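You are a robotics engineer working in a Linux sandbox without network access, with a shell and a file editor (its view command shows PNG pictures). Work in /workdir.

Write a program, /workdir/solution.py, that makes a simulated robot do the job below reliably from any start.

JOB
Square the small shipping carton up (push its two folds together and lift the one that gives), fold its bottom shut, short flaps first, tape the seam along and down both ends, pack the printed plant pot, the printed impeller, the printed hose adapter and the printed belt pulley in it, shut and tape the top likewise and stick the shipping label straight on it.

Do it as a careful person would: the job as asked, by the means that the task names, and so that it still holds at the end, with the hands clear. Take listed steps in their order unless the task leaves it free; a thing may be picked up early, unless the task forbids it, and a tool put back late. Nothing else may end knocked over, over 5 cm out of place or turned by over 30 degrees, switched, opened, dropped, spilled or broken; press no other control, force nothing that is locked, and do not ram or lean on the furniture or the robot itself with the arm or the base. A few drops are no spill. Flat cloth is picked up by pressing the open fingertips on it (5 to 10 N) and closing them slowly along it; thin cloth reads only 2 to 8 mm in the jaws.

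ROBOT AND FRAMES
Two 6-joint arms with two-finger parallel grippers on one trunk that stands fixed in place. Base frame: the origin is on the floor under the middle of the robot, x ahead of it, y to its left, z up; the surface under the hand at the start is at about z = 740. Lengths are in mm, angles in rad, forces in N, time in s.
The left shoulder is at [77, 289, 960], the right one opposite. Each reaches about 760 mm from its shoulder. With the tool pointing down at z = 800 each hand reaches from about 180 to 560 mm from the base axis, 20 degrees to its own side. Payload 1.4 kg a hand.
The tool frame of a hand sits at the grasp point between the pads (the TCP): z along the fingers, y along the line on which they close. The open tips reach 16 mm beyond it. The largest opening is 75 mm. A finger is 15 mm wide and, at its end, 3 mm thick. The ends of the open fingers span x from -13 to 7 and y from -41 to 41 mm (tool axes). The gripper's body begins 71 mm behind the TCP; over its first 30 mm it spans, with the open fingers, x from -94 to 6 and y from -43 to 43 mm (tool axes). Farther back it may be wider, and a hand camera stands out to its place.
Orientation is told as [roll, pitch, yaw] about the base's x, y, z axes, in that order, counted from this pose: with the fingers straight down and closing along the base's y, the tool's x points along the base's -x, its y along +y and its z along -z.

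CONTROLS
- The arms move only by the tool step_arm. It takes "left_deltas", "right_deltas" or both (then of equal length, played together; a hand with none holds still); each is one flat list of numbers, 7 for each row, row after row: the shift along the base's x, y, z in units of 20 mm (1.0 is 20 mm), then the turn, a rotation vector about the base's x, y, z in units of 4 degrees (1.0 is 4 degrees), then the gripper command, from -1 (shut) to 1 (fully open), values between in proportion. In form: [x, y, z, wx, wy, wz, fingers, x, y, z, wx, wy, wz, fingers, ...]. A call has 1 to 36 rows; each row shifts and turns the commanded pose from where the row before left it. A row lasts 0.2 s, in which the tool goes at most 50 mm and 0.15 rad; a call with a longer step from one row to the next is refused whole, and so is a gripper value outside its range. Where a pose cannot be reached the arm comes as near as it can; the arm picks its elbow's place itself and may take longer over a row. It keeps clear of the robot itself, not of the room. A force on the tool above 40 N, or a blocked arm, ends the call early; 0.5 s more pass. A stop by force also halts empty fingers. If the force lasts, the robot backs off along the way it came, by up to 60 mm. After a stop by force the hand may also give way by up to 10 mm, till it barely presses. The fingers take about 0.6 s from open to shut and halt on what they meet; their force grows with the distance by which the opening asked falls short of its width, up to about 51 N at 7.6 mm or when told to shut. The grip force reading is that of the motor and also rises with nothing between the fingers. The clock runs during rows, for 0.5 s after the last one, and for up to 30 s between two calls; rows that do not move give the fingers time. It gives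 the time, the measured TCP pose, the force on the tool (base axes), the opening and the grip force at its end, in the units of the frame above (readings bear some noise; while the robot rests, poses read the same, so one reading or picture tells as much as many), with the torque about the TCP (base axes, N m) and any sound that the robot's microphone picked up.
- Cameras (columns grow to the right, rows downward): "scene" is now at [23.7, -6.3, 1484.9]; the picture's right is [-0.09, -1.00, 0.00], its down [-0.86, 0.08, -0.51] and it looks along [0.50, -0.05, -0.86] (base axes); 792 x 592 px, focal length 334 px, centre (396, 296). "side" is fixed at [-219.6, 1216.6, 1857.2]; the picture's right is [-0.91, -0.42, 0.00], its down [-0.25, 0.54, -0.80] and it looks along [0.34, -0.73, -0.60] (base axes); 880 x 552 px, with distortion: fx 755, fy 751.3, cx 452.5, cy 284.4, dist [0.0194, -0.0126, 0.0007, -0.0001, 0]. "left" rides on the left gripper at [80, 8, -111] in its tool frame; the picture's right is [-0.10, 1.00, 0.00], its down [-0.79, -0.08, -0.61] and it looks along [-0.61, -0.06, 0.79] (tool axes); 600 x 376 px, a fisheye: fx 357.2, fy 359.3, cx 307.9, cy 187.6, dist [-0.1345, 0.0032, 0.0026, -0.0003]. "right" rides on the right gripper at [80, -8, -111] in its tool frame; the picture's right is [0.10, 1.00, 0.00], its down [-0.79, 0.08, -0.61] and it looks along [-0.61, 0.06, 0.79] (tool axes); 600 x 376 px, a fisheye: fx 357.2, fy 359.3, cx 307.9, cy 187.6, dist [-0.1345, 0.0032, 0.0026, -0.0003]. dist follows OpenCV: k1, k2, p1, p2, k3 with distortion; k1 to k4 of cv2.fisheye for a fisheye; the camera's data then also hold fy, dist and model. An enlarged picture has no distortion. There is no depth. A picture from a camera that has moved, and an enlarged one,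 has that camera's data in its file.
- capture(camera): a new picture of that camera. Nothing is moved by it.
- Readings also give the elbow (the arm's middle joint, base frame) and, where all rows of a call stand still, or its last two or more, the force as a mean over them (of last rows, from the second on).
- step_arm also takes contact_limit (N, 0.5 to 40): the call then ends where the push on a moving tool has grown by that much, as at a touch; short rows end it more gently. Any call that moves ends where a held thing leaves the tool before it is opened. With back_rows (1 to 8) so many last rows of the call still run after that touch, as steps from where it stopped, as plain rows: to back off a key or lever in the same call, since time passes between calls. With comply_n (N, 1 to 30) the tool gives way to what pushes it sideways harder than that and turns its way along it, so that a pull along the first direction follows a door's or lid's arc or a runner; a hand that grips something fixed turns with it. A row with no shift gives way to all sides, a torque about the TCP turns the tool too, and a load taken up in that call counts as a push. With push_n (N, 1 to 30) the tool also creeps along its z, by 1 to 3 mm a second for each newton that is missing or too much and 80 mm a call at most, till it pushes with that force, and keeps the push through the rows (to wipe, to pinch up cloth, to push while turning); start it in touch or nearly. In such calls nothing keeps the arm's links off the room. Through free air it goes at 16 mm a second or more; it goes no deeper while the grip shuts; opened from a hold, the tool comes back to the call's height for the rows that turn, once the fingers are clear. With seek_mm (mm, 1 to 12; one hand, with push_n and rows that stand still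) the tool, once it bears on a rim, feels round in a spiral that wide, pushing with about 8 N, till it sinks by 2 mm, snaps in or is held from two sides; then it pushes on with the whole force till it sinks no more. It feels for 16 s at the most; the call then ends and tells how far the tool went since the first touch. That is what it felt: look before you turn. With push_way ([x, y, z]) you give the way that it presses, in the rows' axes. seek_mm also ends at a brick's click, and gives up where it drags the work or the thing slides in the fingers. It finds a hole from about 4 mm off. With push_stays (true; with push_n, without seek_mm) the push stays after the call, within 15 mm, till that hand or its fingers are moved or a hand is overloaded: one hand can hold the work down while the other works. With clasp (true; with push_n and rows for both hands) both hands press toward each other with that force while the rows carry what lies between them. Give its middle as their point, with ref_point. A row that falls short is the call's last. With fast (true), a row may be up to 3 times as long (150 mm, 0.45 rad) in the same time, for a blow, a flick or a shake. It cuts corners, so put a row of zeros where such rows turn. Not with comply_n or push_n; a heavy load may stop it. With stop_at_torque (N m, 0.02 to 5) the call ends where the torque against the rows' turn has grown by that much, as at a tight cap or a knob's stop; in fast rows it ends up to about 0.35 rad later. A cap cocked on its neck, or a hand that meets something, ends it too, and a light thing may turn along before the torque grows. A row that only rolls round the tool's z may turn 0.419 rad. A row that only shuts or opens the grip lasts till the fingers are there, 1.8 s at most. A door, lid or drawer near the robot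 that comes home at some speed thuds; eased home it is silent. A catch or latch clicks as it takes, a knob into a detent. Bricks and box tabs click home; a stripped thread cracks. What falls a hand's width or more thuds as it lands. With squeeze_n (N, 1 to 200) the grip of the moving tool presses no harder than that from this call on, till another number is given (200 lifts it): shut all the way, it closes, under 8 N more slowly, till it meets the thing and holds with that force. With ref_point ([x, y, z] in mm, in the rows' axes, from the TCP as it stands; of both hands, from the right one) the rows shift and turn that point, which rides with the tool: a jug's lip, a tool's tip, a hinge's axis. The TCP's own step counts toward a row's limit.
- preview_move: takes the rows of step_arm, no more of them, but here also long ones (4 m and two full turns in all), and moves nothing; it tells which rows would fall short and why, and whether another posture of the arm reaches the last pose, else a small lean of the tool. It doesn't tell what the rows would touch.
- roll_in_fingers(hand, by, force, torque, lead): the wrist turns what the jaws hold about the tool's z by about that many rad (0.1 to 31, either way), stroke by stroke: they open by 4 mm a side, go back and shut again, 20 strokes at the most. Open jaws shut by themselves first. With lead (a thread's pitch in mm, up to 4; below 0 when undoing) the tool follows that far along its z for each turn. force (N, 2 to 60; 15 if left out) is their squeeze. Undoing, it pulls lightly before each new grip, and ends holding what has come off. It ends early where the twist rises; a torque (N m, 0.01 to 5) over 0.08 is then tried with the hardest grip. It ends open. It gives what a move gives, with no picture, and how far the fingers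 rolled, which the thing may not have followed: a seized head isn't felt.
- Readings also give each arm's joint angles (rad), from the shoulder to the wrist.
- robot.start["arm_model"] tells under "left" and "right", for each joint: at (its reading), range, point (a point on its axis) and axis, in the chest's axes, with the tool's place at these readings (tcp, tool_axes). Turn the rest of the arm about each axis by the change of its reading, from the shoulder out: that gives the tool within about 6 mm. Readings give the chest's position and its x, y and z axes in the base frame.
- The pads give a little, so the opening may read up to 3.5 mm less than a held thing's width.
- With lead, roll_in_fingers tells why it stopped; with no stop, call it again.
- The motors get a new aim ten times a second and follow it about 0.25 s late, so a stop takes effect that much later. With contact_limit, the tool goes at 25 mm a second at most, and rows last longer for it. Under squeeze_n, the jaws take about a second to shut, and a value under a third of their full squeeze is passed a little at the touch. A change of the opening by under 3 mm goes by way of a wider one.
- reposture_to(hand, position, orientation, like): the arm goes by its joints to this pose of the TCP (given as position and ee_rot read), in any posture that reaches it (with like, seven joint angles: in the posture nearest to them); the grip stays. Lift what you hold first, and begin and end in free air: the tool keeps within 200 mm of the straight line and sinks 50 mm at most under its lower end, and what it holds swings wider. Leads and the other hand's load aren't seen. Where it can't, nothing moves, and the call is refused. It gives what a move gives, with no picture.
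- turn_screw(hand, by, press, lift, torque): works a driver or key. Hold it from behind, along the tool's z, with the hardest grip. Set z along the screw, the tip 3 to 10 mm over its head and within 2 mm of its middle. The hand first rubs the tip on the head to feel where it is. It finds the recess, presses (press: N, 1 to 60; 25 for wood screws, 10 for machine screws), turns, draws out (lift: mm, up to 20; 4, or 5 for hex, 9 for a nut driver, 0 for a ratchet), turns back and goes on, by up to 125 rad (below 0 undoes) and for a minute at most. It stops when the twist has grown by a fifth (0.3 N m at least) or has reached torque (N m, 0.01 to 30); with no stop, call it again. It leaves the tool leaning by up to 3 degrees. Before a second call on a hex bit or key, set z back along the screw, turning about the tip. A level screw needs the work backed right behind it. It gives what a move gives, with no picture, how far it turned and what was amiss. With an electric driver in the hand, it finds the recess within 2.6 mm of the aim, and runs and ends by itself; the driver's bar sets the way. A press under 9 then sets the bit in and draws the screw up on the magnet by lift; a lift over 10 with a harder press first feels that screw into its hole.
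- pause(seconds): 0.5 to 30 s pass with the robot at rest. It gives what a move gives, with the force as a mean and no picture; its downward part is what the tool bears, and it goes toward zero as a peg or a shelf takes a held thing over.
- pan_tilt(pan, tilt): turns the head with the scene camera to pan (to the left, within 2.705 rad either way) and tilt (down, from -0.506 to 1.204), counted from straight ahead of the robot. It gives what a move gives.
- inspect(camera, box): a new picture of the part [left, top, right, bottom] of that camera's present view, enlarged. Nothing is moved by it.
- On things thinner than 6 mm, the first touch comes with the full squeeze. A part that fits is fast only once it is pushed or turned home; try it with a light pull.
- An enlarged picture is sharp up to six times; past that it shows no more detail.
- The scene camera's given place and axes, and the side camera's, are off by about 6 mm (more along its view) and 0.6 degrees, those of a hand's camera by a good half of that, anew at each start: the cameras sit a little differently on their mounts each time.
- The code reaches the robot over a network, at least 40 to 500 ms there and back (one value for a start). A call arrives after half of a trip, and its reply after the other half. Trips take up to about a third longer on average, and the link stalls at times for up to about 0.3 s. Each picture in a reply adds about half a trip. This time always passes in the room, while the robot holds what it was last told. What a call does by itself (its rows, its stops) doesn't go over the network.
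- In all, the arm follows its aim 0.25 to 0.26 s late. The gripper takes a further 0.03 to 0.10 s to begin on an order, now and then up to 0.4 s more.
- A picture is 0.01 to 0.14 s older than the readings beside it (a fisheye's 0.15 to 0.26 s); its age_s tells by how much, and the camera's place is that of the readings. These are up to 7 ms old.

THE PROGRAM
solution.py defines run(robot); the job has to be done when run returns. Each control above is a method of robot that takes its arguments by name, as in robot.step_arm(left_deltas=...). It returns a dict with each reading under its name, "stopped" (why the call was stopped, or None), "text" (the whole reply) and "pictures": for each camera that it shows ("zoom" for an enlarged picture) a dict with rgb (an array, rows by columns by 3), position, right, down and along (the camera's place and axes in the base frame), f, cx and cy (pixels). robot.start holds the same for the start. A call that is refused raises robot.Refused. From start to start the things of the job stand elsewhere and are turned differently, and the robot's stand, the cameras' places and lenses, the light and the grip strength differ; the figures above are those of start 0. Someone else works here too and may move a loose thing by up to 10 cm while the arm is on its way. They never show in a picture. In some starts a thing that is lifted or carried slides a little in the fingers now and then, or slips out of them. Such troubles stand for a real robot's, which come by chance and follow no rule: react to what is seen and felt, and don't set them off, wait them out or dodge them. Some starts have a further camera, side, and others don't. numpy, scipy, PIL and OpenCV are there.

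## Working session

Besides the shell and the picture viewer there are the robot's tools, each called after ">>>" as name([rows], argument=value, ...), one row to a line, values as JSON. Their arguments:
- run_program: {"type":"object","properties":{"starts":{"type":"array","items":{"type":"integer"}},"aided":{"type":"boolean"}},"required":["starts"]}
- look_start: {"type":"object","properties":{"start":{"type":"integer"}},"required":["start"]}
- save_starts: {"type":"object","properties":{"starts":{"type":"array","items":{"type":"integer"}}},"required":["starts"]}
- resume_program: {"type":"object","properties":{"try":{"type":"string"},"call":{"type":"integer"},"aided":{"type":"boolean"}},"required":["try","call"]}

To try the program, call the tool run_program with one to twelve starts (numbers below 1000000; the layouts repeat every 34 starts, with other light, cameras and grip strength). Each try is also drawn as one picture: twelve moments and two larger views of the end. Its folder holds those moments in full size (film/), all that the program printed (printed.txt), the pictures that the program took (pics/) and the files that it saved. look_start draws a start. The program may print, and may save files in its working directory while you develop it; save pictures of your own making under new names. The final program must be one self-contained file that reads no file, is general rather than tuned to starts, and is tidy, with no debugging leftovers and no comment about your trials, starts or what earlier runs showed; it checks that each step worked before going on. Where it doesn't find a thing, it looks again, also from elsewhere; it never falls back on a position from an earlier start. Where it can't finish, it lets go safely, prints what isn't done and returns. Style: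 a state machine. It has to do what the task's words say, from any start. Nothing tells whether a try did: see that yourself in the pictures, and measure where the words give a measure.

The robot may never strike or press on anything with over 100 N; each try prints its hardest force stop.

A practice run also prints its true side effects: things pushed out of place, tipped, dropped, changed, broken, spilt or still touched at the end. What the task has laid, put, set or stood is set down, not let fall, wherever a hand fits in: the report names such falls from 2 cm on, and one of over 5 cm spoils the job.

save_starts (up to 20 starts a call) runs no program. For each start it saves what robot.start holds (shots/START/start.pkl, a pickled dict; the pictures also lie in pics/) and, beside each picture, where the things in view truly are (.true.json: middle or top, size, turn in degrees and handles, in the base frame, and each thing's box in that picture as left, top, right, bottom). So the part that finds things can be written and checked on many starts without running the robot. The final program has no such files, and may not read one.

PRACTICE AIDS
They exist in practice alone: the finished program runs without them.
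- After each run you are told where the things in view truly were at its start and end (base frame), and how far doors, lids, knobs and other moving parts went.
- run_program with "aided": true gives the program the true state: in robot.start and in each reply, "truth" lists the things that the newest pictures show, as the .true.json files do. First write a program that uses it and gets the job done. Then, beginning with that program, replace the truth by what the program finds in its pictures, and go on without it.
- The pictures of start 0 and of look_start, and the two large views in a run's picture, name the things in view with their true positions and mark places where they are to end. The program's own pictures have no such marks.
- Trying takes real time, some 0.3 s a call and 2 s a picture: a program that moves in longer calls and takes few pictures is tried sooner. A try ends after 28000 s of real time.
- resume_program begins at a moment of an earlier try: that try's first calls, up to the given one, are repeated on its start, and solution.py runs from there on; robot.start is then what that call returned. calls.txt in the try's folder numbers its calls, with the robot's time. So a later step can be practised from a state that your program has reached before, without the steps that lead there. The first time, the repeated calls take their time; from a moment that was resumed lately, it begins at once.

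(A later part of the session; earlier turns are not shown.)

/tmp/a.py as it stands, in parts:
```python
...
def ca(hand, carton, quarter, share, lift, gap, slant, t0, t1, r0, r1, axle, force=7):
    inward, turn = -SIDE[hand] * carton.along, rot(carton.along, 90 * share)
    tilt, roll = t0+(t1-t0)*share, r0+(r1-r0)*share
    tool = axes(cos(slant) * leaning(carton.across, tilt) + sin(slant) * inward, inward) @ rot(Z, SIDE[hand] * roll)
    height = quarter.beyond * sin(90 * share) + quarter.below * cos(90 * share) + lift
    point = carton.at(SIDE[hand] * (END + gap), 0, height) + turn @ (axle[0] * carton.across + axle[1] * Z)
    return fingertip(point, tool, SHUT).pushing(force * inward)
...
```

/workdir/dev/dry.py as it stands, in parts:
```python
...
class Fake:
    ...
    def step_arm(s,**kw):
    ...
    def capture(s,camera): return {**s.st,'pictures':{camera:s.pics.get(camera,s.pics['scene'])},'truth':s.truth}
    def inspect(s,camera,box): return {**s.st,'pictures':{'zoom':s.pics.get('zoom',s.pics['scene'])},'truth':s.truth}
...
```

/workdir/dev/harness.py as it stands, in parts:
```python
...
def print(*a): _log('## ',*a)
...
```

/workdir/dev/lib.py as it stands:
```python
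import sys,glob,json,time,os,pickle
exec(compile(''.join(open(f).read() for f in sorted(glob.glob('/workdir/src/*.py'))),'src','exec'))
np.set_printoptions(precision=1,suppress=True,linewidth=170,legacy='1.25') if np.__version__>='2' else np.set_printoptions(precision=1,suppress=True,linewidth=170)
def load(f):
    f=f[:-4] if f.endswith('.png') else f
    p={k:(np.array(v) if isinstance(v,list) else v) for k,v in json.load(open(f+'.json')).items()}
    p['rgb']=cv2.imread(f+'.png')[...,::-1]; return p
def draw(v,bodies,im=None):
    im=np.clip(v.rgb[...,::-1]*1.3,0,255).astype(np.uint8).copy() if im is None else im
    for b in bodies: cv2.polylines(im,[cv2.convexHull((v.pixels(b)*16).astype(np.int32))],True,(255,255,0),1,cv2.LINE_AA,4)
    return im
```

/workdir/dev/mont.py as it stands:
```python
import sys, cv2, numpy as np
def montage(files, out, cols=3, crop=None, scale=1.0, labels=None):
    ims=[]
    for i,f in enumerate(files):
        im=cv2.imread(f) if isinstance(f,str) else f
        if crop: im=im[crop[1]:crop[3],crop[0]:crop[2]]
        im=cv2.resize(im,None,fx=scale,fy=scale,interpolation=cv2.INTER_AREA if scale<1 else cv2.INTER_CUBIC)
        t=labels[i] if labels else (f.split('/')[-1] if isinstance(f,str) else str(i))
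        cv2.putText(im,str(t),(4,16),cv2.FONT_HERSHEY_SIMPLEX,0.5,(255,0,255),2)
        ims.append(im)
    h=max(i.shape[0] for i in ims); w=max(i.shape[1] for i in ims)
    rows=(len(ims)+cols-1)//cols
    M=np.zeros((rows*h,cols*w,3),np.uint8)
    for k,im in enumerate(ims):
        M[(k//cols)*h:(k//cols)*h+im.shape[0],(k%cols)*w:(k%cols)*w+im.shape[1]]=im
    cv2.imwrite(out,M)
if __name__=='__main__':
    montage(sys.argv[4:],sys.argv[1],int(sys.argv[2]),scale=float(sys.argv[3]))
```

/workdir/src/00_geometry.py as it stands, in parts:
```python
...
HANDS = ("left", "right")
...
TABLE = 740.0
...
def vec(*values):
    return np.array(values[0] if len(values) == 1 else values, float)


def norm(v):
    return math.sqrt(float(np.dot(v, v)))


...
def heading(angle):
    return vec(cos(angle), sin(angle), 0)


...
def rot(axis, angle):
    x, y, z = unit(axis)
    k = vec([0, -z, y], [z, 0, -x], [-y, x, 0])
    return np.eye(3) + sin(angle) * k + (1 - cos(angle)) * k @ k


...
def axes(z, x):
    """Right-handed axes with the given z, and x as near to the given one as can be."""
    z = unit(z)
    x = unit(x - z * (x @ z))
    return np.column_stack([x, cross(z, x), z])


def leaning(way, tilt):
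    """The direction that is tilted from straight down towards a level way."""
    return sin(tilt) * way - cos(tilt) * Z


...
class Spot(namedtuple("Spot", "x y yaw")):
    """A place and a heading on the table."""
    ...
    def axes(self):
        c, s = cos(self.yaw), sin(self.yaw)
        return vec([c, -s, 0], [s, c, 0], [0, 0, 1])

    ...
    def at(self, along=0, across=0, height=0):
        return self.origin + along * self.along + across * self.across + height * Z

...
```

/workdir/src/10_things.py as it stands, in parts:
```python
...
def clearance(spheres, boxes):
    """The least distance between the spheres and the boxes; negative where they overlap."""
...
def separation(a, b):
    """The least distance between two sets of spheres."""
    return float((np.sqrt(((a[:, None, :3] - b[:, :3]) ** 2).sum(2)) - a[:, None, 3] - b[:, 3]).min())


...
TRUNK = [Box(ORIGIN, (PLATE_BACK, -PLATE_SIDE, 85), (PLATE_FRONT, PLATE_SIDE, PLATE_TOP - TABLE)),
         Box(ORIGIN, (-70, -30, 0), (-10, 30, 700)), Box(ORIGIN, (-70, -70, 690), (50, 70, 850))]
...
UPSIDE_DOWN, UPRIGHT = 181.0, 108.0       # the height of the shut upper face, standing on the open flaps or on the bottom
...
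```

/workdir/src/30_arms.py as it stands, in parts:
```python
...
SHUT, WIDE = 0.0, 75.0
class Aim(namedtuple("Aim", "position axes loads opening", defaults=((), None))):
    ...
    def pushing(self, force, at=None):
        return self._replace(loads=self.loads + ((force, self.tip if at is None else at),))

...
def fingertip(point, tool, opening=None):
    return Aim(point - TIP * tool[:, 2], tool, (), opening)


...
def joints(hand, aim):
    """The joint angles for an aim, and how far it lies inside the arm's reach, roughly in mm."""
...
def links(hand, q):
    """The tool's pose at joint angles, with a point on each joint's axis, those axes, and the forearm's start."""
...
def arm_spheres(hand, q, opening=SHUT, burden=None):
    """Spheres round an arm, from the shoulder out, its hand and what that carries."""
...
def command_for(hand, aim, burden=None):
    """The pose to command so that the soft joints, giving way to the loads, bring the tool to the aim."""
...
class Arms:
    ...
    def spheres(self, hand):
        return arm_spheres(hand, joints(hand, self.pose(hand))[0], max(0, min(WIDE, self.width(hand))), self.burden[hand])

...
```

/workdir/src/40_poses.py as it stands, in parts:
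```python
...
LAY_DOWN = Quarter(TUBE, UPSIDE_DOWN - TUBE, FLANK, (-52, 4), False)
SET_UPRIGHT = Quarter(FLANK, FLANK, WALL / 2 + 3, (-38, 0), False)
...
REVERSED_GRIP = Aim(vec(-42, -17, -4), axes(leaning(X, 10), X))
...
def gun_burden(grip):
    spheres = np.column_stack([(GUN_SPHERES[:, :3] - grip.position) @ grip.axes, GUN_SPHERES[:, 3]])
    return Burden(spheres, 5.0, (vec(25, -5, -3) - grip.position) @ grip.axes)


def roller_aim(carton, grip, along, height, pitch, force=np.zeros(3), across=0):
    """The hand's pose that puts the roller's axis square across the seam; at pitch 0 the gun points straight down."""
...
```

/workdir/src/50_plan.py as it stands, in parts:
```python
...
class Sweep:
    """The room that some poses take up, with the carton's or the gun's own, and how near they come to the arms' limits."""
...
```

```bash
cd /workdir && python3 - <<'E'
src=open('/tmp/a.py').read().split('for q,name')[0]
exec(src)
for cfg in [(47,50,-10,55,30),(47,50,-10,20,20),(47,50,-10,25,25),(47,45,-15,20,20),(47,45,-25,20,20),(50,50,-20,20,20),(50,45,-25,25,25),(50,55,-15,25,25),(50,50,-20,0,0),(50,50,-20,10,10)]:
  o=[]
  for q in (LAY_DOWN,SET_UPRIGHT):
    R=T=999;W=0;L=0
    for x in (415,445):
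      for y in (-25,0,25):
        c=Spot(x,y,90)
        aims=[(h,ca(h,c,q,sh,l,g,*cfg,q.axle)) for h in HANDS for sh,l,g in ((0,0,22),(0,0,0),(.4,15,0),(1,15,0),(1,0,22))]
        sw=Sweep(aims); R=min(R,sw.reach); T=min(T,clearance(sw.spheres,TRUNK)); W=max(W,(sw.spheres[sw.spheres[:,2]-sw.spheres[:,3]<TABLE+80][:,1]-y).max(initial=0))
        L=max(L,max(norm(command_for(h,a).position-a.position) for h,a in aims))
    o+=[round(R),round(T),round(W),round(L),'|']
  print(cfg,*o)
E
./lg 082 start2 "== turn_over call" | grep -v "resync" | sed 's/ [bflr][btw]=.*//' | head -70
```

```text
(47, 50, -10, 55, 30) 72 52 0 22 | 78 64 236 23 |
(47, 50, -10, 20, 20) 64 67 0 22 | 75 65 263 22 |
(47, 50, -10, 25, 25) 66 67 0 22 | 76 65 263 22 |
(47, 45, -15, 20, 20) 64 65 0 21 | 83 63 263 21 |
(47, 45, -25, 20, 20) 18 60 0 21 | 39 57 263 21 |
(50, 50, -20, 20, 20) 43 62 0 20 | 64 60 264 20 |
(50, 45, -25, 25, 25) 19 59 0 20 | 39 56 263 20 |
(50, 55, -15, 25, 25) 61 60 0 20 | 60 62 263 20 |
(50, 50, -20, 0, 0) 50 65 0 20 | 58 62 261 20 |
(50, 50, -20, 10, 10) 47 63 0 20 | 68 61 263 20 |
=== /workdir/runs/082_start2
== turn_over call 203
   > fit_carton #204 473,-106,142 [] q0.95 | C 417,-162,866 y-42.0 t90 in 468,-105,911
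   > find_posture #204 upside down
   > fit_carton #205 468,-106,139 [] q0.97 | C 417,-162,866 y-42.0 t90 in 468,-105,911
#206 402s slide:336 _m |l 400,-46,960 e-2,1,4 F4,-3,1 w0.0 |r 534,-166,960 e0,-2,4 F-1,-1,1 w0.0
   > T #207 C 417,-162,866 y-42.0 t90 in 468,-105,911
   > fit_carton #208 469,-106,139 [] q0.98 | C 417,-162,866 y-42.0 t90 in 468,-105,911
#209 405s slide:338 _m |l 400,-49,919 e-2,-1,6 F0,0,1 w0.0 |r 534,-166,918 e0,-2,5 F2,0,2 w0.0
   > T #210 C 417,-162,866 y-42.0 t90 in 469,-105,911
#211 406s slide:338 _m |l 402,-51,919 e0,-3,10 F1,0,2 w0.0 |r 538,-165,917 e4,-1,10 F0,1,4 w0.0
   > T #212 C 421,-163,866 y-41.0 t90 in 471,-105,911
#213 412s slide:344 _m |l 385,70,916 e-9,2,-3 F0,-3,6 w0.0 |r 392,-112,917 e-2,-4,0 F4,-1,4 w0.0
   > T #214 C 312,-34,866 y-87.0 t90 in 389,-29,911
#215 414s slide:346 _m |l 391,67,959 e-3,-1,-2 F-4,1,-4 w0.0 |r 395,-111,960 e1,-3,-1 F-2,-1,-4 w0.0
   > T #216 C 312,-33,866 y-87.0 t90 in 389,-29,911
#217 417s slide:347 _m |l 393,299,1217 e-1,-1,-3 F0,-1,0 w0.0 |r 396,-300,1219 e2,0,-1 F2,0,5 w0.0
   > T #218 C 312,-33,866 y-87.0 t90 in 389,-29,911
== turn_over call 218
   > fit_carton #219 394,-29,93 [] q0.97 | C 312,-33,866 y-87.0 t90 in 389,-29,911
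   > find_posture #219 upside down
   > fit_carton #220 387,-28,93 [] q0.98 | C 312,-33,866 y-87.0 t90 in 389,-29,911
#221 421s clasp:453 _m |l 354,43,964 e0,0,3 F1,0,2 w0.0 |r 368,-102,963 e1,-3,2 F4,0,1 w0.0
   > T #222 C 312,-33,866 y-87.0 t90 in 389,-29,911
   > fit_carton #223 387,-27,93 [] q0.98 | C 312,-33,866 y-87.0 t90 in 389,-29,911
#224 424s clasp:455 _m |l 353,42,917 e-1,0,2 F0,0,2 w0.0 |r 368,-101,917 e1,-1,2 F-3,0,2 w0.0
   > T #225 C 312,-33,866 y-87.0 t90 in 389,-29,911
#226 425s clasp:455 _m |l 353,42,911 e-1,0,4 F0,0,1 w0.0 |r 370,-100,914 e3,-1,6 F0,0,2 w0.0
   > T #227 C 312,-33,866 y-87.0 t90 in 389,-29,911
#228 426s clasp:455 _m |l 357,40,910 e3,-3,9 F0,0,4 w0.0 |r 372,-99,913 e5,1,10 F-5,0,2 w0.0
   > T #229 C 313,-33,866 y-87.0 t90 in 389,-29,911
#230 429s clasp:456 _m |l 326,107,931 e-1,-1,1 F5,-2,0 w0.0 |r 343,-165,934 e2,0,1 F3,1,-2 w0.0
   > T #231 C 312,-33,866 y-87.0 t90 in 389,-29,911
#232 431s clasp:457 _m |l 326,105,858 e-2,-1,2 F1,0,5 w0.0 |r 342,-164,861 e1,-1,2 F-2,-2,3 w0.0
   > T #233 C 312,-33,866 y-87.0 t90 in 389,-29,911
#234 432s clasp:458 _m |l 329,82,857 e1,6,1 F0,8,3 w0.0 |r 353,-146,857 e12,-13,-2 F-3,-8,3 w0.0
   > T #235 C 321,-33,866 y-86.0 t90 in 397,-27,911
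#236 434s clasp:458 _m |l 331,80,857 e3,7,1 F-3,7,3 w0.0 |r 354,-149,857 e13,-13,-2 F1,-1,-5 w0.0
   > T #237 C 324,-35,866 y-85.0 t90 in 400,-29,911
#238 435s clasp:458 _m |l 331,77,857 e4,7,1 F-1,6,2 w0.0 |r 354,-152,856 e13,-13,-4 F0,-4,0 w0.0
   > T #239 C 325,-39,866 y-85.0 t90 in 402,-32,911
#240 436s clasp:458 _m |l 332,74,857 e4,7,1 F-2,6,4 w0.0 |r 353,-155,855 e11,-13,-5 F0,-3,-1 w0.0
   > T #241 C 326,-42,866 y-85.0 t90 in 403,-35,911
#242 437s clasp:458 _m |l 332,71,857 e4,8,1 F-2,7,3 w0.0 |r 352,-158,855 e11,-12,-5 F0,-3,-2 w0.0
   > T #243 C 326,-44,866 y-84.0 t90 in 403,-37,911
#244 443s carry_cart:471 _m |l 392,80,897 e-6,-15,23 F-7,-1,3 w0.0 |r 397,-120,902 e-1,15,24 F3,1,2 w0.0
   > T #245 C 396,-25,895 y-80.0 t180 in 440,-18,819
#246 445s carry_cart:472 _m |l 392,79,895 e-6,-15,43 F1,6,9 w0.0 |r 398,-117,900 e0,17,45 F-3,-2,11 w0.0
   > T #247 C 396,-25,895 y-80.0 t180 in 440,-18,819
#248 447s unclasp:477 _m |l 397,121,874 e-1,-2,8 F-5,0,1 w0.0 |r 396,-161,870 e-2,1,1 F-1,0,0 w0.0
   > T #249 C 396,-26,895 y-80.0 t180 in 440,-18,819
#250 452s unclasp:478 _m |l 392,299,1217 e-2,-1,-3 F-1,-2,-7 w0.0 |r 394,-301,1217 e0,-1,-3 F0,-1,-1 w0.0
   > T #251 C 396,-26,895 y-80.0 t180 in 440,-18,819
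== turn_over call 251
   > fit_carton #252 355,-32,100 [] q0.95 | C 396,-26,895 y-80.0 t180 in 440,-18,819
   > find_posture #252 lying
   > fit_carton #253 396,-25,100 [] q0.96 | C 396,-26,895 y-80.0 t180 in 440,-18,819
   > fit_carton #253 396,-25,100 [] q0.96 | C 396,-26,895 y-80.0 t180 in 440,-18,819
#254 456s clasp:453 _m |l 356,46,936 e0,1,2 F-1,0,2 w0.0 |r 398,-96,936 e0,-2,2 F-2,-1,1 w0.0
   > T #255 C 396,-26,895 y-80.0 t180 in 440,-18,819
   > fit_carton #256 397,-26,100 [] q0.96 | C 396,-26,895 y-80.0 t180 in 440,-18,819
#257 459s clasp:455 _m |l 356,44,890 e-1,0,2 F1,0,3 w0.0 |r 401,-95,893 e3,-1,5 F0,-1,3 w0.0
   > T #258 C 397,-26,895 y-80.0 t180 in 440,-18,819
#259 460s clasp:455 _m |l 359,42,889 e3,-2,9 F0,0,4 w0.0 |r 403,-94,893 e5,0,10 F0,0,3 w0.0
   > T #260 C 397,-26,895 y-80.0 t180 in 441,-19,819
#261 463s clasp:456 _m |l 337,109,906 e-1,-1,1 F6,-3,-4 w0.0 |r 379,-161,908 e1,-2,0 F6,-1,-1 w0.0
   > T #262 C 397,-26,895 y-80.0 t180 in 441,-18,819
#263 465s clasp:457 _m |l 336,108,809 e-2,0,1 F1,1,4 w0.0 |r 379,-158,814 e1,0,2 F0,-1,3 w0.0
   > T #264 C 397,-26,895 y-80.0 t180 in 441,-18,819
#265 467s clasp:458 _m |l 336,82,808 e-2,4,0 F-2,6,4 w0.0 |r 389,-140,811 e11,-12,-1 F2,-7,2 w0.0
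```

```bash
cd /workdir && cat > /tmp/a.py <<'E'
exec(open('/workdir/dev/lib.py').read())
import itertools
spots=[Spot(440,-80,135),Spot(465,-100,140),Spot(450,-50,131)]
R={}
for i,c in enumerate(spots):
  for top in (UPRIGHT,UPSIDE_DOWN):
    p=45+top/10
    R[i,top]=np.vstack([arm_spheres('right',joints('right',roller_aim(c,REVERSED_GRIP,a,top+u,pp))[0],20,gun_burden(REVERSED_GRIP)) for a,u,pp in ((140,-15,p),(125,-15,p),(125,-58,p-5))])
res=[]
for al,ac,tilt,w,roll in itertools.product((-20,0,20,40,60,80),(48,58),(22,30,36,41),range(-270,-169,10),(-90,-25,0,25,90)):
    if abs(roll)==90 and tilt>30: continue
    S=Rr=999;L=0;C=999
    for i,c in enumerate(spots):
      for top in (UPRIGHT,UPSIDE_DOWN):
        way=heading(c.yaw+w); a=fingertip(c.at(al,ac,top),axes(leaning(way,tilt),-way)@rot(Z,roll),SHUT)
        q,sp=joints('left',a); sph=arm_spheres('left',q); S=min(S,separation(sph,R[i,top])); Rr=min(Rr,sp)
        if S<0 or Rr<15: break
        MOST_LEAD=999; L=max(L,norm(command_for('left',a.pushing(-18*Z+4*c.along)).position-a.position))
      if S<0 or Rr<15: break
    else: res.append((round(S),round(Rr),round(L),al,ac,tilt,w,roll))
res.sort(reverse=True); print(len(res)); print(*res[:25],sep='\n'); print(*sorted([r for r in res if r[0]>12],key=lambda r:r[2])[:12],sep='\n')
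E
python3 /tmp/a.py
```

```text
294
(22, 84, 170, 20, 58, 41, -200, 25)
(21, 80, 167, 20, 58, 41, -190, 0)
(20, 81, 169, 20, 58, 30, -170, -90)
(18, 74, 152, 40, 58, 36, -210, 25)
(18, 66, 160, 20, 58, 36, -190, 25)
(18, 64, 159, 20, 58, 36, -180, 25)
(17, 106, 136, 80, 58, 41, -210, -25)
(17, 91, 158, 40, 58, 41, -200, 0)
(17, 88, 129, 80, 58, 36, -210, -25)
(17, 87, 153, 40, 58, 41, -200, -25)
(17, 84, 140, 60, 58, 36, -200, -25)
(17, 81, 167, 20, 48, 41, -190, 0)
(17, 81, 152, 40, 48, 41, -210, 0)
(17, 78, 139, 60, 58, 36, -210, 0)
(17, 77, 166, 20, 48, 41, -210, 25)
(17, 70, 175, 0, 58, 41, -190, 25)
(17, 70, 175, 0, 48, 41, -190, 25)
(17, 69, 174, 0, 58, 41, -180, 25)
(17, 69, 174, 0, 48, 41, -180, 25)
(17, 66, 160, 20, 48, 36, -190, 25)
(16, 104, 149, 60, 58, 41, -200, -25)
(16, 98, 148, 60, 58, 41, -210, 0)
(16, 94, 162, 40, 58, 41, -210, 25)
(16, 92, 141, 60, 48, 41, -210, -25)
(16, 90, 140, 60, 58, 41, -210, -25)
(13, 84, 126, 80, 58, 41, -220, -25)
(16, 89, 127, 80, 48, 41, -220, -25)
(14, 83, 128, 80, 58, 36, -220, 0)
(17, 88, 129, 80, 58, 36, -210, -25)
(13, 63, 132, 60, 58, 30, -200, 0)
(15, 98, 135, 80, 58, 41, -220, 0)
(17, 106, 136, 80, 58, 41, -210, -25)
(13, 51, 137, 40, 58, 30, -170, 25)
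(13, 50, 137, 40, 48, 30, -190, 0)
(13, 82, 138, 60, 58, 41, -220, 0)
(17, 78, 139, 60, 58, 36, -210, 0)
(16, 84, 139, 60, 48, 41, -220, 0)
```

```bash
cd /workdir && sed -i 's/(48,58),(22,30,36,41),range(-270,-169,10),(-90,-25,0,25,90)/(38,),(34,37,40),range(-230,-179,5),(-25,-12,0,12,25)/; s/-18\*Z/-15*Z/; s/\[:25\]/[:10]/' /tmp/a.py && python3 /tmp/a.py
```

```text
283
(19, 74, 142, 20, 38, 40, -195, 0)
(18, 74, 143, 20, 38, 40, -210, 25)
(17, 71, 141, 20, 38, 40, -205, 12)
(17, 71, 140, 20, 38, 40, -200, 0)
(17, 66, 140, 20, 38, 37, -205, 25)
(17, 66, 139, 20, 38, 37, -190, 12)
(17, 65, 139, 20, 38, 37, -195, 12)
(16, 75, 143, 20, 38, 40, -200, 12)
(16, 62, 137, 20, 38, 37, -200, 12)
(15, 78, 145, 20, 38, 40, -205, 25)
(14, 61, 124, 40, 38, 34, -200, -12)
(13, 60, 124, 40, 38, 34, -205, 0)
(15, 69, 127, 40, 38, 37, -205, -12)
(13, 67, 127, 40, 38, 37, -210, 0)
(14, 75, 128, 40, 38, 40, -210, -12)
(13, 72, 128, 40, 38, 40, -215, 0)
(13, 67, 128, 40, 38, 37, -215, 12)
(13, 73, 130, 40, 38, 37, -200, -12)
(14, 55, 134, 20, 38, 34, -180, 25)
(14, 57, 135, 20, 38, 34, -190, 25)
(14, 56, 135, 20, 38, 34, -185, 25)
(13, 55, 135, 20, 38, 34, -200, 25)
```

```bash
cd /workdir && grep -h "out of reach" runs/08*/log.txt | grep '!' | cut -c1-220 | sort | uniq -c | sort -rn | head -12; ./lg 081 start13 "== spread_flaps" | grep -v "tou |\|resync" | sed 's/ [bflr][btw]=.*//' | head -48
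```

```text
      5    ! right hand out of reach, approached as far as the arm can: row 2 (row 2: joint 4 at its end (1 is at the shoulder); short by 12.0 mm and 0.0 rad)
      2    ! right hand out of reach, approached as far as the arm can: row 8 (row 8: joint 4 at its end (1 is at the shoulder); short by 13.0 mm and 0.0 rad)
      2    ! right hand out of reach, approached as far as the arm can: row 3 (row 3: joint 4 at its end (1 is at the shoulder); short by 5.0 mm and 0.0 rad)
      2    ! right hand out of reach, approached as far as the arm can: row 17 (row 17: joint 4 at its end (1 is at the shoulder); short by 4.0 mm and 0.017 rad)
      2    ! right hand out of reach, approached as far as the arm can: row 17 (row 17: joint 4 at its end (1 is at the shoulder); short by 3.0 mm and 0.017 rad)
      2    ! right hand out of reach, approached as far as the arm can: row 1 (row 1: joint 4 at its end (1 is at the shoulder); short by 6.0 mm and 0.0 rad)
      1    ! right hand out of reach, approached as far as the arm can: row 7 (row 7: joint 4 at its end (1 is at the shoulder); short by 8.0 mm and 0.0 rad)
      1    ! right hand out of reach, approached as far as the arm can: row 7 (row 7: joint 4 at its end (1 is at the shoulder); short by 6.0 mm and 0.0 rad)
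      1    ! right hand out of reach, approached as far as the arm can: row 7 (row 7: joint 4 at its end (1 is at the shoulder); short by 10.0 mm and 0.0 rad)
      1    ! right hand out of reach, approached as far as the arm can: row 2 (row 2: joint 4 at its end (1 is at the shoulder); short by 6.0 mm and 0.017 rad)
      1    ! right hand out of reach, approached as far as the arm can: row 2 (row 2: joint 4 at its end (1 is at the shoulder); short by 12.0 mm and 0.017 rad)
      1    ! right hand out of reach, approached as far as the arm can: row 2 (row 2: joint 4 at its end (1 is at the shoulder); short by 11.0 mm and 0.0 rad)
=== /workdir/runs/081_start13
== spread_flaps call 256
   > fit_carton #257 413,-2,90 [-0.1  0.4] q0.97 | C 490,-1,792 y-90.0 t90 in 413,0,748
#258 611s spread_fla:718 tra |l 413,77,960 e-1,-2,0 F-8,7,-5 w0.0
#259 614s spread_fla:718 tra |r 413,-84,959 e0,-2,-1 F-2,-2,0 w0.0
   > fit_carton #260 413,-2,90 [] q0.98 | C 490,-1,792 y-90.0 t90 in 413,0,748
#261 617s spread_fla:720 spr |l 412,76,895 e-1,-3,0 F2,-1,1 w0.0 |r 413,-82,897 e0,0,2 F1,0,2 w0.0
#262 620s spread_fla:721 spr |l 412,125,889 e-1,-9,1 F2,-7,4 w0.0 |r 411,-127,886 e-1,11,-2 F2,7,1 w0.0
#264 628s spread_fla:723 spr |l 410,89,960 e-3,-2,0 F-4,4,-2 w0.0 |r 412,-94,959 e-1,0,-1 F-3,-2,-2 w0.0
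#265 631s spread_fla:725 tra |l 391,297,1218 e-3,-3,-2 F2,0,4 w0.0 |r 396,-299,1217 e2,1,-3 F2,-1,6 w0.0
== pack call 265
   > fit_carton #266 415,5,90 [-0.1  0.4] q0.97 | C 492,4,792 y-90.0 t90 in 415,5,748
#267 636s reach_roun:241 tra |l 349,263,810 e0,-2,1 F3,0,3 w74.9
   > refine_part #269 impeller 343,256,0 from 339,266,0 | 334,261,753 y-116.0 t0
#270 640s reach_roun:252 rea |l 351,257,765 e0,-3,1 F-2,2,4 w74.9
   ! stopped in row 4 (left hand): the force on the tool passed its limit at 46 N (the readings are from after the stop); the commanded pose is now the measured one
##  pack: the move ended early: stopped in row 4 (left hand): the force on the tool passed its limit at 46 N (the readings are from after the stop); the commanded pose is now the measured on
== recover call 271
#273 646s draw_back:116 dra |l 342,258,810 e0,0,-5 F0,0,-2 w74.9
#274 649s let_go:102 tra |l 397,299,1215 e3,-1,-5 F0,-1,-6 w74.9
#276 652s let_go:102 tra |r 397,-299,1216 e3,1,-4 F0,0,-3 w0.0
== pack call 278
   > fit_carton #279 415,5,90 [2.8 0.5] q0.97 | C 492,4,792 y-90.0 t90 in 415,5,748
#280 658s reach_roun:241 tra |l 345,256,810 e0,1,1 F4,2,0 w74.9
   > refine_part #282 impeller 344,256,0 from 335,259,0 | 334,261,753 y-116.0 t0
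#283 662s reach_roun:252 rea |l 352,254,767 e2,1,3 F0,0,5 w74.9
   ! stopped in row 4 (left hand): the force on the tool passed its limit at 44 N (the readings are from after the stop); the commanded pose is now the measured one
##  pack: the move ended early: stopped in row 4 (left hand): the force on the tool passed its limit at 44 N (the readings are from after the stop); the commanded pose is now the measured on
== recover call 284
#286 668s draw_back:116 dra |l 341,257,810 e-3,1,-6 F1,-1,-6 w74.9
#287 671s let_go:102 tra |l 395,299,1213 e1,-1,-7 F-1,0,-4 w74.9
#289 674s let_go:102 tra |r 395,-299,1219 e1,1,-1 F1,-1,3 w0.0
== pack call 291
   > fit_carton #292 415,5,90 [0.6 0.4] q0.97 | C 492,4,792 y-90.0 t90 in 415,5,748
#293 680s reach_roun:241 tra |l 345,256,811 e2,1,2 F-1,2,-3 w74.9
   > refine_part #295 impeller 343,256,0 from 334,259,0 | 334,261,753 y-116.0 t0
#296 684s reach_roun:252 rea |l 351,253,767 e3,0,3 F0,0,5 w74.9
   ! stopped in row 4 (left hand): the force on the tool passed its limit at 43 N (the readings are from after the stop); the commanded pose is now the measured one
##  pack: the move ended early: stopped in row 4 (left hand): the force on the tool passed its limit at 43 N (the readings are from after the stop); the commanded pose is now the measured on
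== recover call 297
#299 690s draw_back:116 dra |l 341,257,808 e-3,1,-7 F0,-1,-3 w74.9
#300 693s let_go:102 tra |l 394,299,1213 e0,-1,-7 F0,2,-6 w74.9
#302 696s let_go:102 tra |r 395,-299,1219 e1,1,-1 F-1,0,-3 w0.0
== pack call 304
   > fit_carton #305 415,5,90 [3.7 0.3] q0.97 | C 492,4,792 y-90.0 t90 in 415,5,748
#306 702s reach_roun:241 tra |l 344,254,811 e3,2,2 F-6,-2,2 w74.9
   > refine_part #308 impeller None from 332,256,0 | 334,261,753 y-116.0 t0
##  pack: the impeller was not under the hand
```

```bash
cd /workdir && ./lg 081 start22 "== spread_flaps" | grep -v "resync" | sed 's/ [bflr][btw]=.*//' | tail -32; grep "^plan" runs/081_start22/log.txt runs/081_start13/log.txt
```

```text
#247 545s pick:276 fin |l 475,257,736 e2,0,0 F-2,1,2 w51.3
#248 547s pick:277 pic |l 473,257,803 e-2,1,-4 F1,0,-3 w51.3
#249 554s pack:742 tra |l 437,-73,953 e2,4,3 F-11,7,-5 w47.9
#250 555s pack:743 set |l 435,-76,951 e1,4,3 F-1,1,2 w47.9
   > fit_carton #251 432,-6,91 [] q0.94 | C 509,-5,792 y-89.0 t90 in 433,-7,748
#252 560s pack:746 pac |l 459,-97,777 e1,3,1 F-8,6,0 w47.9
#253 561s set_down:287 set |l 459,-97,769 e0,3,1 F-3,2,1 w47.9
#254 563s set_down:288 tou |l 462,-100,761 e4,0,11 F2,-2,4 w47.9
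#255 564s set_down:289 set |l 461,-100,762 e3,1,0 F-1,0,-1 w47.9
#256 565s set_down:292 fin |l 460,-99,760 e1,1,-1 F0,1,0 w59.7
   > parts [('plan', '527,282,764', 0), ('impe', '457,-75,767', 8), ('hose', '480,-288,759', 0), ('belt', '510,-374,751', 0)] C 511,-8,792 y-88.0 t90 in 434,-11,748
#258 569s pack:750 pac |l 435,-75,946 e0,1,-4 F0,0,-1 w59.7
#259 574s pack:751 tra |l 394,301,1217 e1,1,-3 F0,2,-3 w59.7
== pack call 259
   > fit_carton #260 434,-10,92 [ 3. -0.] q0.93 | C 511,-8,792 y-88.0 t90 in 434,-11,748
#261 579s reach_roun:241 tra |r 510,-383,815 e1,2,3 F-4,-1,1 w74.9
   > refine_part #263 belt pulley 509,-383,0 from 510,-375,0 | 510,-374,751 y-4.0 t0
#264 582s reach_roun:252 rea |r 508,-390,768 e1,2,4 F-2,0,2 w74.9
#265 584s reach_roun:253 tou |r 507,-390,748 e0,2,4 F-4,1,2 w74.9
#266 585s reach_roun:253 tou |r 507,-388,746 e0,3,7 F-9,0,4 w74.9
#267 586s reach_roun:253 tou |r 508,-389,746 e1,2,10 F-2,0,3 w74.9
#268 587s reach_roun:254 rea |r 504,-389,748 e-3,2,-4 F0,1,-2 w74.9
   > refine_part #270 belt pulley 505,-399,0 from 509,-381,0 | 510,-374,751 y-4.0 t0
#271 590s reach_roun:260 rea |r 503,-406,749 e-1,3,-2 F8,1,-3 w74.9
#272 591s reach_roun:261 set |r 501,-409,748 e-3,3,-3 F2,1,-1 w74.9
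#273 595s pick:276 fin |r 504,-410,753 e0,1,2 F-2,0,0 w0.0
#274 597s pick:277 pic |r 500,-408,818 e-3,1,-3 F0,0,-2 w0.0
##  pack: the belt pulley is not in the hand
== recover call 274
== EXC ck (most recent call last):
AttributeError: 'NoneType' object has no attribute 'hand'

runs/081_start22/log.txt:plan 484,60,90 438,0,90 476,-60,135 383,-393,-93 bench 348,442,0 board 787,-16,2 mount [-2.  -1.5  1.4 -0.2 -0.1  0.2]
runs/081_start13/log.txt:plan 470,-60,90 410,0,90 446,-80,135 554,-495,-93 bench 297,342,0 board 727,-98,1 mount [-0.6 -1.4  2.5 -0.3  0.4  0.4]
```

```bash
cd /workdir && ls runs/081_start22/pics | tail -8; ls runs/081_start13/pics | sed -n '60,75p' | tr '\n' ' '; grep -n "def refine_part" -A32 src/20_vision.py; grep -n "def from_hand" -A16 src/20_vision.py
```

```text
298_scene.json
298_scene.png
301_zoom.json
301_zoom.png
304_zoom.json
304_zoom.png
311_zoom.json
311_zoom.png
141_zoom.png 144_zoom.json 144_zoom.png 151_zoom.json 151_zoom.png 154_zoom.json 154_zoom.png 156_zoom.json 156_zoom.png 159_zoom.json 159_zoom.png 160_zoom.json 160_zoom.png 161_zoom.json 161_zoom.png 164_zoom.json 240:def refine_part(view, part, spot, height=None):
241-    """A part's spot as a hand's camera sees it, or None where it is not about there.
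242-
243-    How far off it is follows from its size and from the table's height, which may have been felt.
244-    """
245-    match = part_match(view, part, view.colour(part.colour))
246-    values = match.best([(spot.x + x, spot.y + y, z) for x in range(-30, 31, 15) for y in range(-30, 31, 15) for z in (-8, 8, 24)], (6, 6, 6))
247-    if match.quality(values) < .85 or match.spill(values) > .15:
248-        return None
249-    ray = values + (TABLE + part_size(part)[1] / 2) * Z - view.position
250-    height, doubt = (0, 9) if height is None else (height, 4)
251-    stretch = ray[2] * (height - values[2]) / (ray[2] ** 2 + (doubt / .035) ** 2)
252-    return Spot(*(values + stretch * ray)[:2], 0)
253-
254-
255-def find_board(view, bench):
256-    match = Match(view, lambda v: [board_pictures(Spot(*v))], view.evidence(view.colour("tan")))
257-    guesses = [(*bench.at(ahead, right)[:2], bench.yaw) for ahead in range(240, 540, 25) for right in range(250, 700, 25)]
258-    values = match.best(guesses, (15, 15, 5))
259-    return Spot(*values) if match.quality(values) > .6 else None
260-
261-
262-def find_flat(view, bench):
263-    """The flat carton; the slots between the flaps of its upper layer tell which way round it lies."""
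264-    brown = view.colour("brown")
265-    match = Match(view, lambda v: [[Spot(*v).put(corners(FLAT_LOW, FLAT_HIGH))]], view.evidence(brown, view.colour("black")))
266-    middle_offset = (FLAT_LOW[0] + FLAT_HIGH[0]) / 2
267-    solid = cv2.morphologyEx(brown.astype(np.uint8), cv2.MORPH_CLOSE, np.ones((7, 7), np.uint8))
268-    solid = cv2.morphologyEx(solid, cv2.MORPH_OPEN, np.ones((9, 9), np.uint8)) > 0
269-    for middle in view.blobs(solid & (view.silhouette([work_top(bench)]) > 0), TABLE + 10, 15000)[:2]:
270-        guesses = [(*(middle + shift * X - middle_offset * heading(yaw))[:2], yaw) for yaw in range(0, 180, 6) for shift in (-15, 10)]
271-        values = match.best(guesses, (10, 10, 4))
272-        if match.quality(values) > .93 and match.spill(values) < .2:
383:    def from_hand(self, hand):
384-        self.arms.pause(.5)
385-        view = View(self.robot.inspect(camera=hand, box=[60, 38, 540, 338])["pictures"]["zoom"])
386-        colours = view.rgb[::4, ::4].reshape(-1, 3)
387-        plain = colours[(colours.min(1) > .72 * colours.max(1)) & (colours.max(1) > 70)]
388-        view.white = np.median(plain, 0) if len(plain) > 200 else self.white
389-        return view
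390-
391-
```

```bash
cd /workdir && ls runs/081_start22/pics/*.png | tail -6; ls runs/081_start13/pics/*.png | sed 's/.*\///' | tr '\n' ' '; grep -n "26[6-9]\|27[0-1]" runs/081_start13/calls.txt | head -8 | cut -c1-150
```

```text
runs/081_start22/pics/284_zoom.png
runs/081_start22/pics/292_zoom.png
runs/081_start22/pics/298_scene.png
runs/081_start22/pics/301_zoom.png
runs/081_start22/pics/304_zoom.png
runs/081_start22/pics/311_zoom.png
000_left.png 000_right.png 000_scene.png 000_side.png 003_scene.png 005_scene.png 006_scene.png 007_zoom.png 008_zoom.png 012_zoom.png 019_zoom.png 032_scene.png 039_zoom.png 048_scene.png 049_scene.png 050_zoom.png 054_zoom.png 063_zoom.png 078_scene.png 080_zoom.png 087_scene.png 091_zoom.png 114_zoom.png 115_zoom.png 117_zoom.png 125_zoom.png 128_zoom.png 130_zoom.png 140_zoom.png 141_zoom.png 144_zoom.png 151_zoom.png 154_zoom.png 156_zoom.png 159_zoom.png 160_zoom.png 161_zoom.png 164_zoom.png 171_zoom.png 173_zoom.png 178_zoom.png 195_zoom.png 196_scene.png 197_zoom.png 200_zoom.png 207_zoom.png 214_zoom.png 253_zoom.png 254_zoom.png 255_zoom.png 256_zoom.png 258_zoom.png 265_zoom.png 266_zoom.png 268_zoom.png 281_zoom.png 282_zoom.png 284_zoom.png 296_zoom.png 297_zoom.png 298_zoom.png 301_zoom.png 308_zoom.png 311_zoom.png 320_scene.png 321_zoom.png 324_zoom.png 333_scene.png 334_zoom.png 337_zoom.png 346_scene.png 347_zoom.png 350_zoom.png 357_scene.png 358_zoom.png 361_zoom.png 370_scene.png 371_zoom.png 374_zoom.png 383_scene.png 384_zoom.png 387_zoom.png 396_scene.png 397_zoom.png 400_zoom.png 409_scene.png 410_zoom.png 413_zoom.png 422_scene.png 423_zoom.png 426_zoom.png 433_scene.png 434_zoom.png 437_zoom.png 444_scene.png 445_zoom.png 448_zoom.png 455_scene.png 456_zoom.png 459_zoom.png 468_scene.png 469_zoom.png 472_zoom.png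 481_scene.png 492_scene.png 493_zoom.png 496_zoom.png 503_zoom.png 519_scene.png 520_zoom.png 118:118 266.0 s step_arm
119:119 267.9 s step_arm
120:120 269.2 s step_arm
121:121 270.3 s step_arm
266:266 632.2 s inspect
267:267 636.2 s step_arm
268:268 637.6 s pause
269:269 638.1 s inspect
```

```bash
cd /workdir && python3 dev/mont.py view/a.png 3 0.55 runs/081_start22/pics/{298_scene,304_zoom,311_zoom}.png runs/081_start13/pics/{311_zoom,320_scene,321_zoom}.png
```

```text
(no output)
```

View /workdir/view/a.png

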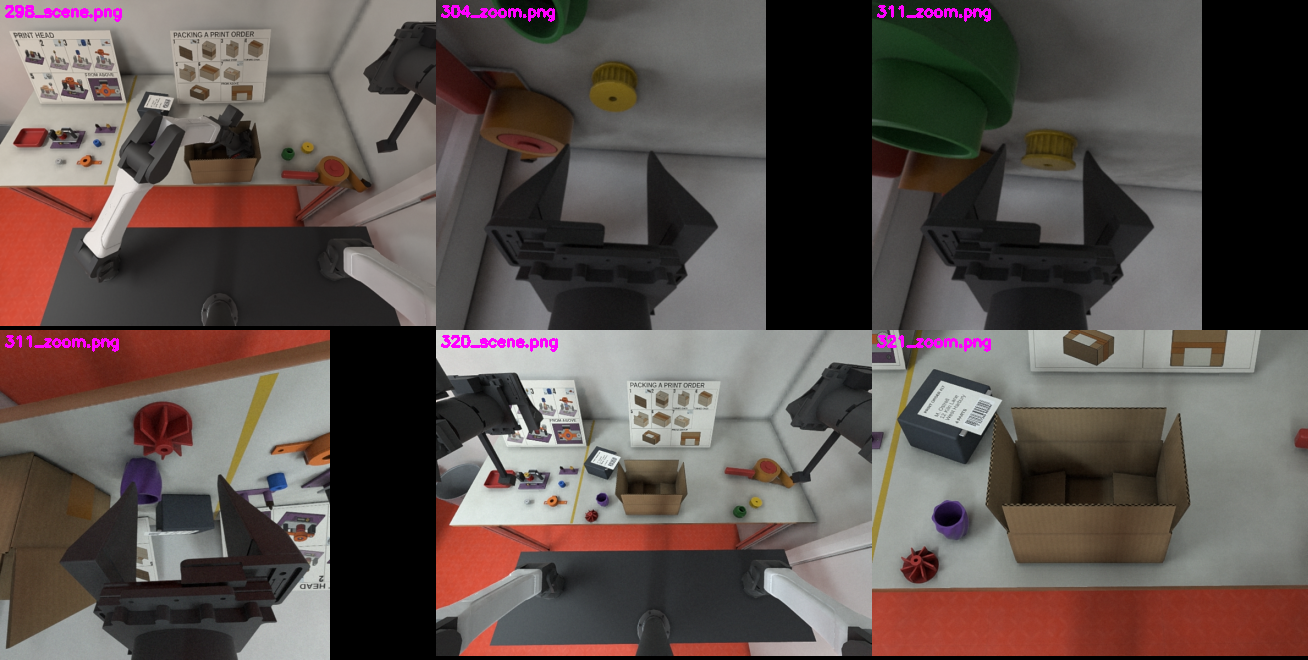

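```bash
cd /workdir && ls runs/081_start13/film; cat > /tmp/a.py <<'E'
exec(open('/workdir/dev/lib.py').read())
d=pickle.load(open('/workdir/runs/081_start13/scene.pkl','rb')); print(d)
p=load('/workdir/runs/081_start13/pics/311_zoom'); print({k:v for k,v in p.items() if k!='rgb'})
E
python3 /tmp/a.py; sed -n '270,271p' runs/081_start13/calls.txt | cut -c1-300; grep -c . runs/081_start13/printed.txt
```

```text
00_0s.png
01_40s.png
02_77s.png
03_131s.png
04_216s.png
05_351s.png
06_535s.png
07_654s.png
08_738s.png
09_828s.png
10_904s.png
11_998s.png
{'bench': (296.6117947240209, 341.7611647250354, 0.05737104255996428), 'board': (726.8848621243139, -98.17964017706798, 0.8006079036717694), 'feeder': (590.7042578799721, 238.76791788352864, -112.52171496117288), 'gun': (645.3308431931985, -434.47849538023047, -10.994451910780889), 'carton': (439.5719408864983, 18.95655923509924, 101.05906326971889), 'parts': {'impeller': (641.6836661221788, -31.023604447222354, 0), 'belt pulley': (385.5951501581199, -448.61483290705496, 0), 'hose adapter': (408.0207840946377, -298.4593386259985, 0), 'plant pot': (400.0695498393376, 218.34276881950495, 0)}}
{'position': array([206.6, 288.3, 854.7]), 'right': array([0.2, 1. , 0.1]), 'down': array([ 0.2, -0.1,  1. ]), 'along': array([ 1. , -0.2, -0.2]), 'f': 290.9, 'cx': 318.9, 'cy': 299.1, 'age_s': 0.23}
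270 640.0 s step_arm
271 641.7 s step_arm
0
```

View /workdir/runs/081_start13/film/07_654s.png

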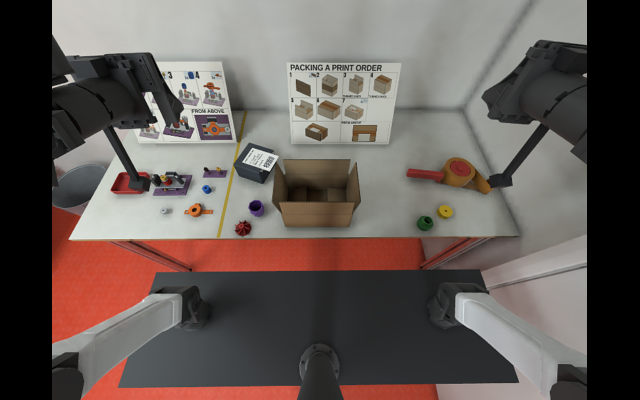

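View /workdir/runs/081_start13/pics/000_side.png

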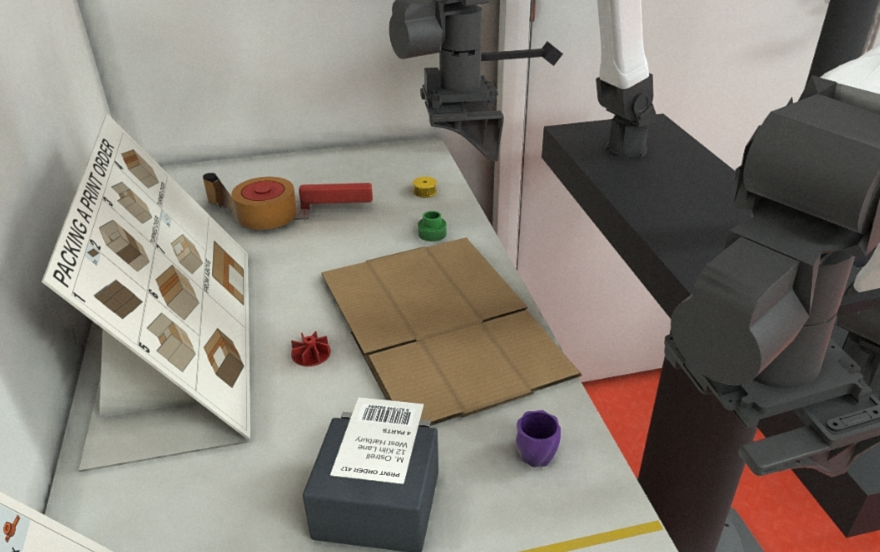

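```bash
cd /workdir && cat > /tmp/a.py <<'E'
exec(open('/workdir/dev/lib.py').read())
np.set_printoptions(precision=2)
for z in (810,765,744):
  way=heading(-11); a=fingertip(vec(351,257,z),axes(leaning(way,40),-way)); q,s=joints('left',a); print(q,s, links('left',q)[1].round().tolist(), (a.position+a.axes@vec(80,8,-111)).round())
E
python3 /tmp/a.py; ls runs/081_start13/ | head -5; grep -n "^#2[67].*reach_r\|^#[0-9]* .*pick" runs/081_start13/log.txt | head; ./lg 081 start13 "== make_room" | head -30 | grep -v resync
```

```text
[ 0.13 -0.09  2.75 -0.21  1.53 -0.05] 61.470194595271806 [[60.0, 300.0, 960.0], [80.0, 297.0, 960.0], [55.0, 301.0, 1223.0], [222.0, 279.0, 1035.0], [269.0, 273.0, 978.0], [269.0, 273.0, 978.0]] [212. 292. 856.]
[ 0.13  0.16  2.81 -0.52  1.53 -0.05] 49.0554941875108 [[60.0, 300.0, 960.0], [80.0, 297.0, 960.0], [121.0, 292.0, 1221.0], [222.0, 279.0, 990.0], [269.0, 273.0, 933.0], [269.0, 273.0, 933.0]] [212. 292. 811.]
[ 0.13  0.3   2.82 -0.67  1.53 -0.05] 46.806252380917535 [[60.0, 300.0, 960.0], [80.0, 297.0, 960.0], [157.0, 287.0, 1212.0], [222.0, 279.0, 969.0], [269.0, 273.0, 912.0], [269.0, 273.0, 912.0]] [212. 292. 790.]
calls.txt
film
film.png
log.txt
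pics
18:#20 31s pick:276 fin |r 658,-18,748 e2,0,3 F0,-1,0 w51.8
19:#21 33s pick:277 pic |r 654,-20,808 e-3,-1,-10 F-2,-1,-2 w51.8
300:#267 636s reach_roun:241 tra |l 349,263,810 e0,-2,1 F3,0,3 w74.9
302:#270 640s reach_roun:252 rea |l 351,257,765 e0,-3,1 F-2,2,4 w74.9
304:#271 641s reach_roun:253 tou |l 349,257,762 e0,0,0 F-4,0,6 w74.9
=== /workdir/runs/081_start13
== make_room call 8
#9 17s reach_roun:241 tra |r 650,-27,811 e-2,-1,2 F-11,-5,1 w74.9
   > refine_part #11 impeller 647,-28,0 from 642,-31,0 | 641,-32,753 y-125.0 t0
#12 21s reach_roun:252 rea |r 656,-24,768 e0,0,4 F-7,-3,1 w74.9
#13 23s reach_roun:253 tou |r 657,-23,748 e0,1,4 F-13,-5,4 w74.9
#14 24s reach_roun:253 tou |r 659,-24,747 e2,0,9 F-8,-4,4 w74.9
#15 25s reach_roun:254 rea |r 659,-25,748 e2,-2,-1 F11,5,-4 w74.9
   > refine_part #17 impeller 647,-24,0 from 646,-29,0 | 641,-32,753 y-125.0 t0
#18 28s reach_roun:260 rea |r 659,-20,751 e2,-1,3 F-6,-4,2 w74.9
#19 29s reach_roun:261 set |r 658,-19,749 e2,-1,4 F-1,-1,2 w74.9
#20 31s pick:276 fin |r 658,-18,748 e2,0,3 F0,-1,0 w51.8
#21 33s pick:277 pic |r 654,-20,808 e-3,-1,-10 F-2,-1,-2 w51.8
#22 38s stand_part:230 tra |r 351,273,807 e2,0,4 F2,4,0 w51.8
#23 40s set_down:287 set |r 350,272,764 e1,-1,3 F1,2,1 w51.8
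#24 41s set_down:288 tou |r 351,277,755 e2,4,12 F-3,-9,2 w51.8
#25 42s set_down:289 set |r 350,276,757 e1,4,1 F7,13,-3 w51.8
#26 44s set_down:292 fin |r 349,273,755 e1,1,-2 F0,-2,-1 w63.7
   > parts [('plan', '398,216,764', 0), ('impe', '334,261,753', 0), ('hose', '408,-299,759', 0), ('belt', '387,-452,751', 0)] C 438,21,742 y-80.0 t0 in 394,13,818 fb=0 lb=0 lt=
#28 46s stand_part:233 sta |r 350,270,812 e1,-2,-6 F2,4,-3 w63.7
#29 52s set_aside:224 tra |r 395,-299,1221 e1,1,1 F2,4,-1 w63.7
#30 57s reach_roun:241 tra |r 410,-300,814 e0,0,2 F-8,0,0 w74.9
   > refine_part #32 hose adapter None from 408,-298,0 | 344,-371,759 y-56.0 t0
##  make_room: the hose adapter was not under the hand
== recover call 32
#34 63s draw_back:116 dra |r 406,-300,864 e-2,0,-4 F-2,0,-3 w74.9
#35 64s let_go:102 tra |l 394,301,1220 e0,1,0 F0,1,0 w0.0
#37 68s let_go:102 tra |r 396,-301,1218 e2,-1,-2 F3,-4,6 w74.9
```

```bash
cd /workdir && cat > solution.py <<'E'
import numpy as np
def run(robot):
    for i in range(7):
        r=robot.step_arm(left_deltas=[0,0,-.15,0,0,0,1]+[0,0,0,0,0,0,1]*2)
        print(r['left_position'],r['left_wrist_force'],r['left_torque'],r['left_joint angles'],r['stopped'])
        if r['stopped'] or abs(r['left_wrist_force'][2])>22: break
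    robot.inspect(camera='side',box=[440,200,880,552]); robot.capture(camera='left'); robot.inspect(camera='scene',box=[120,200,400,420])
E
```

```text
(no output)
```

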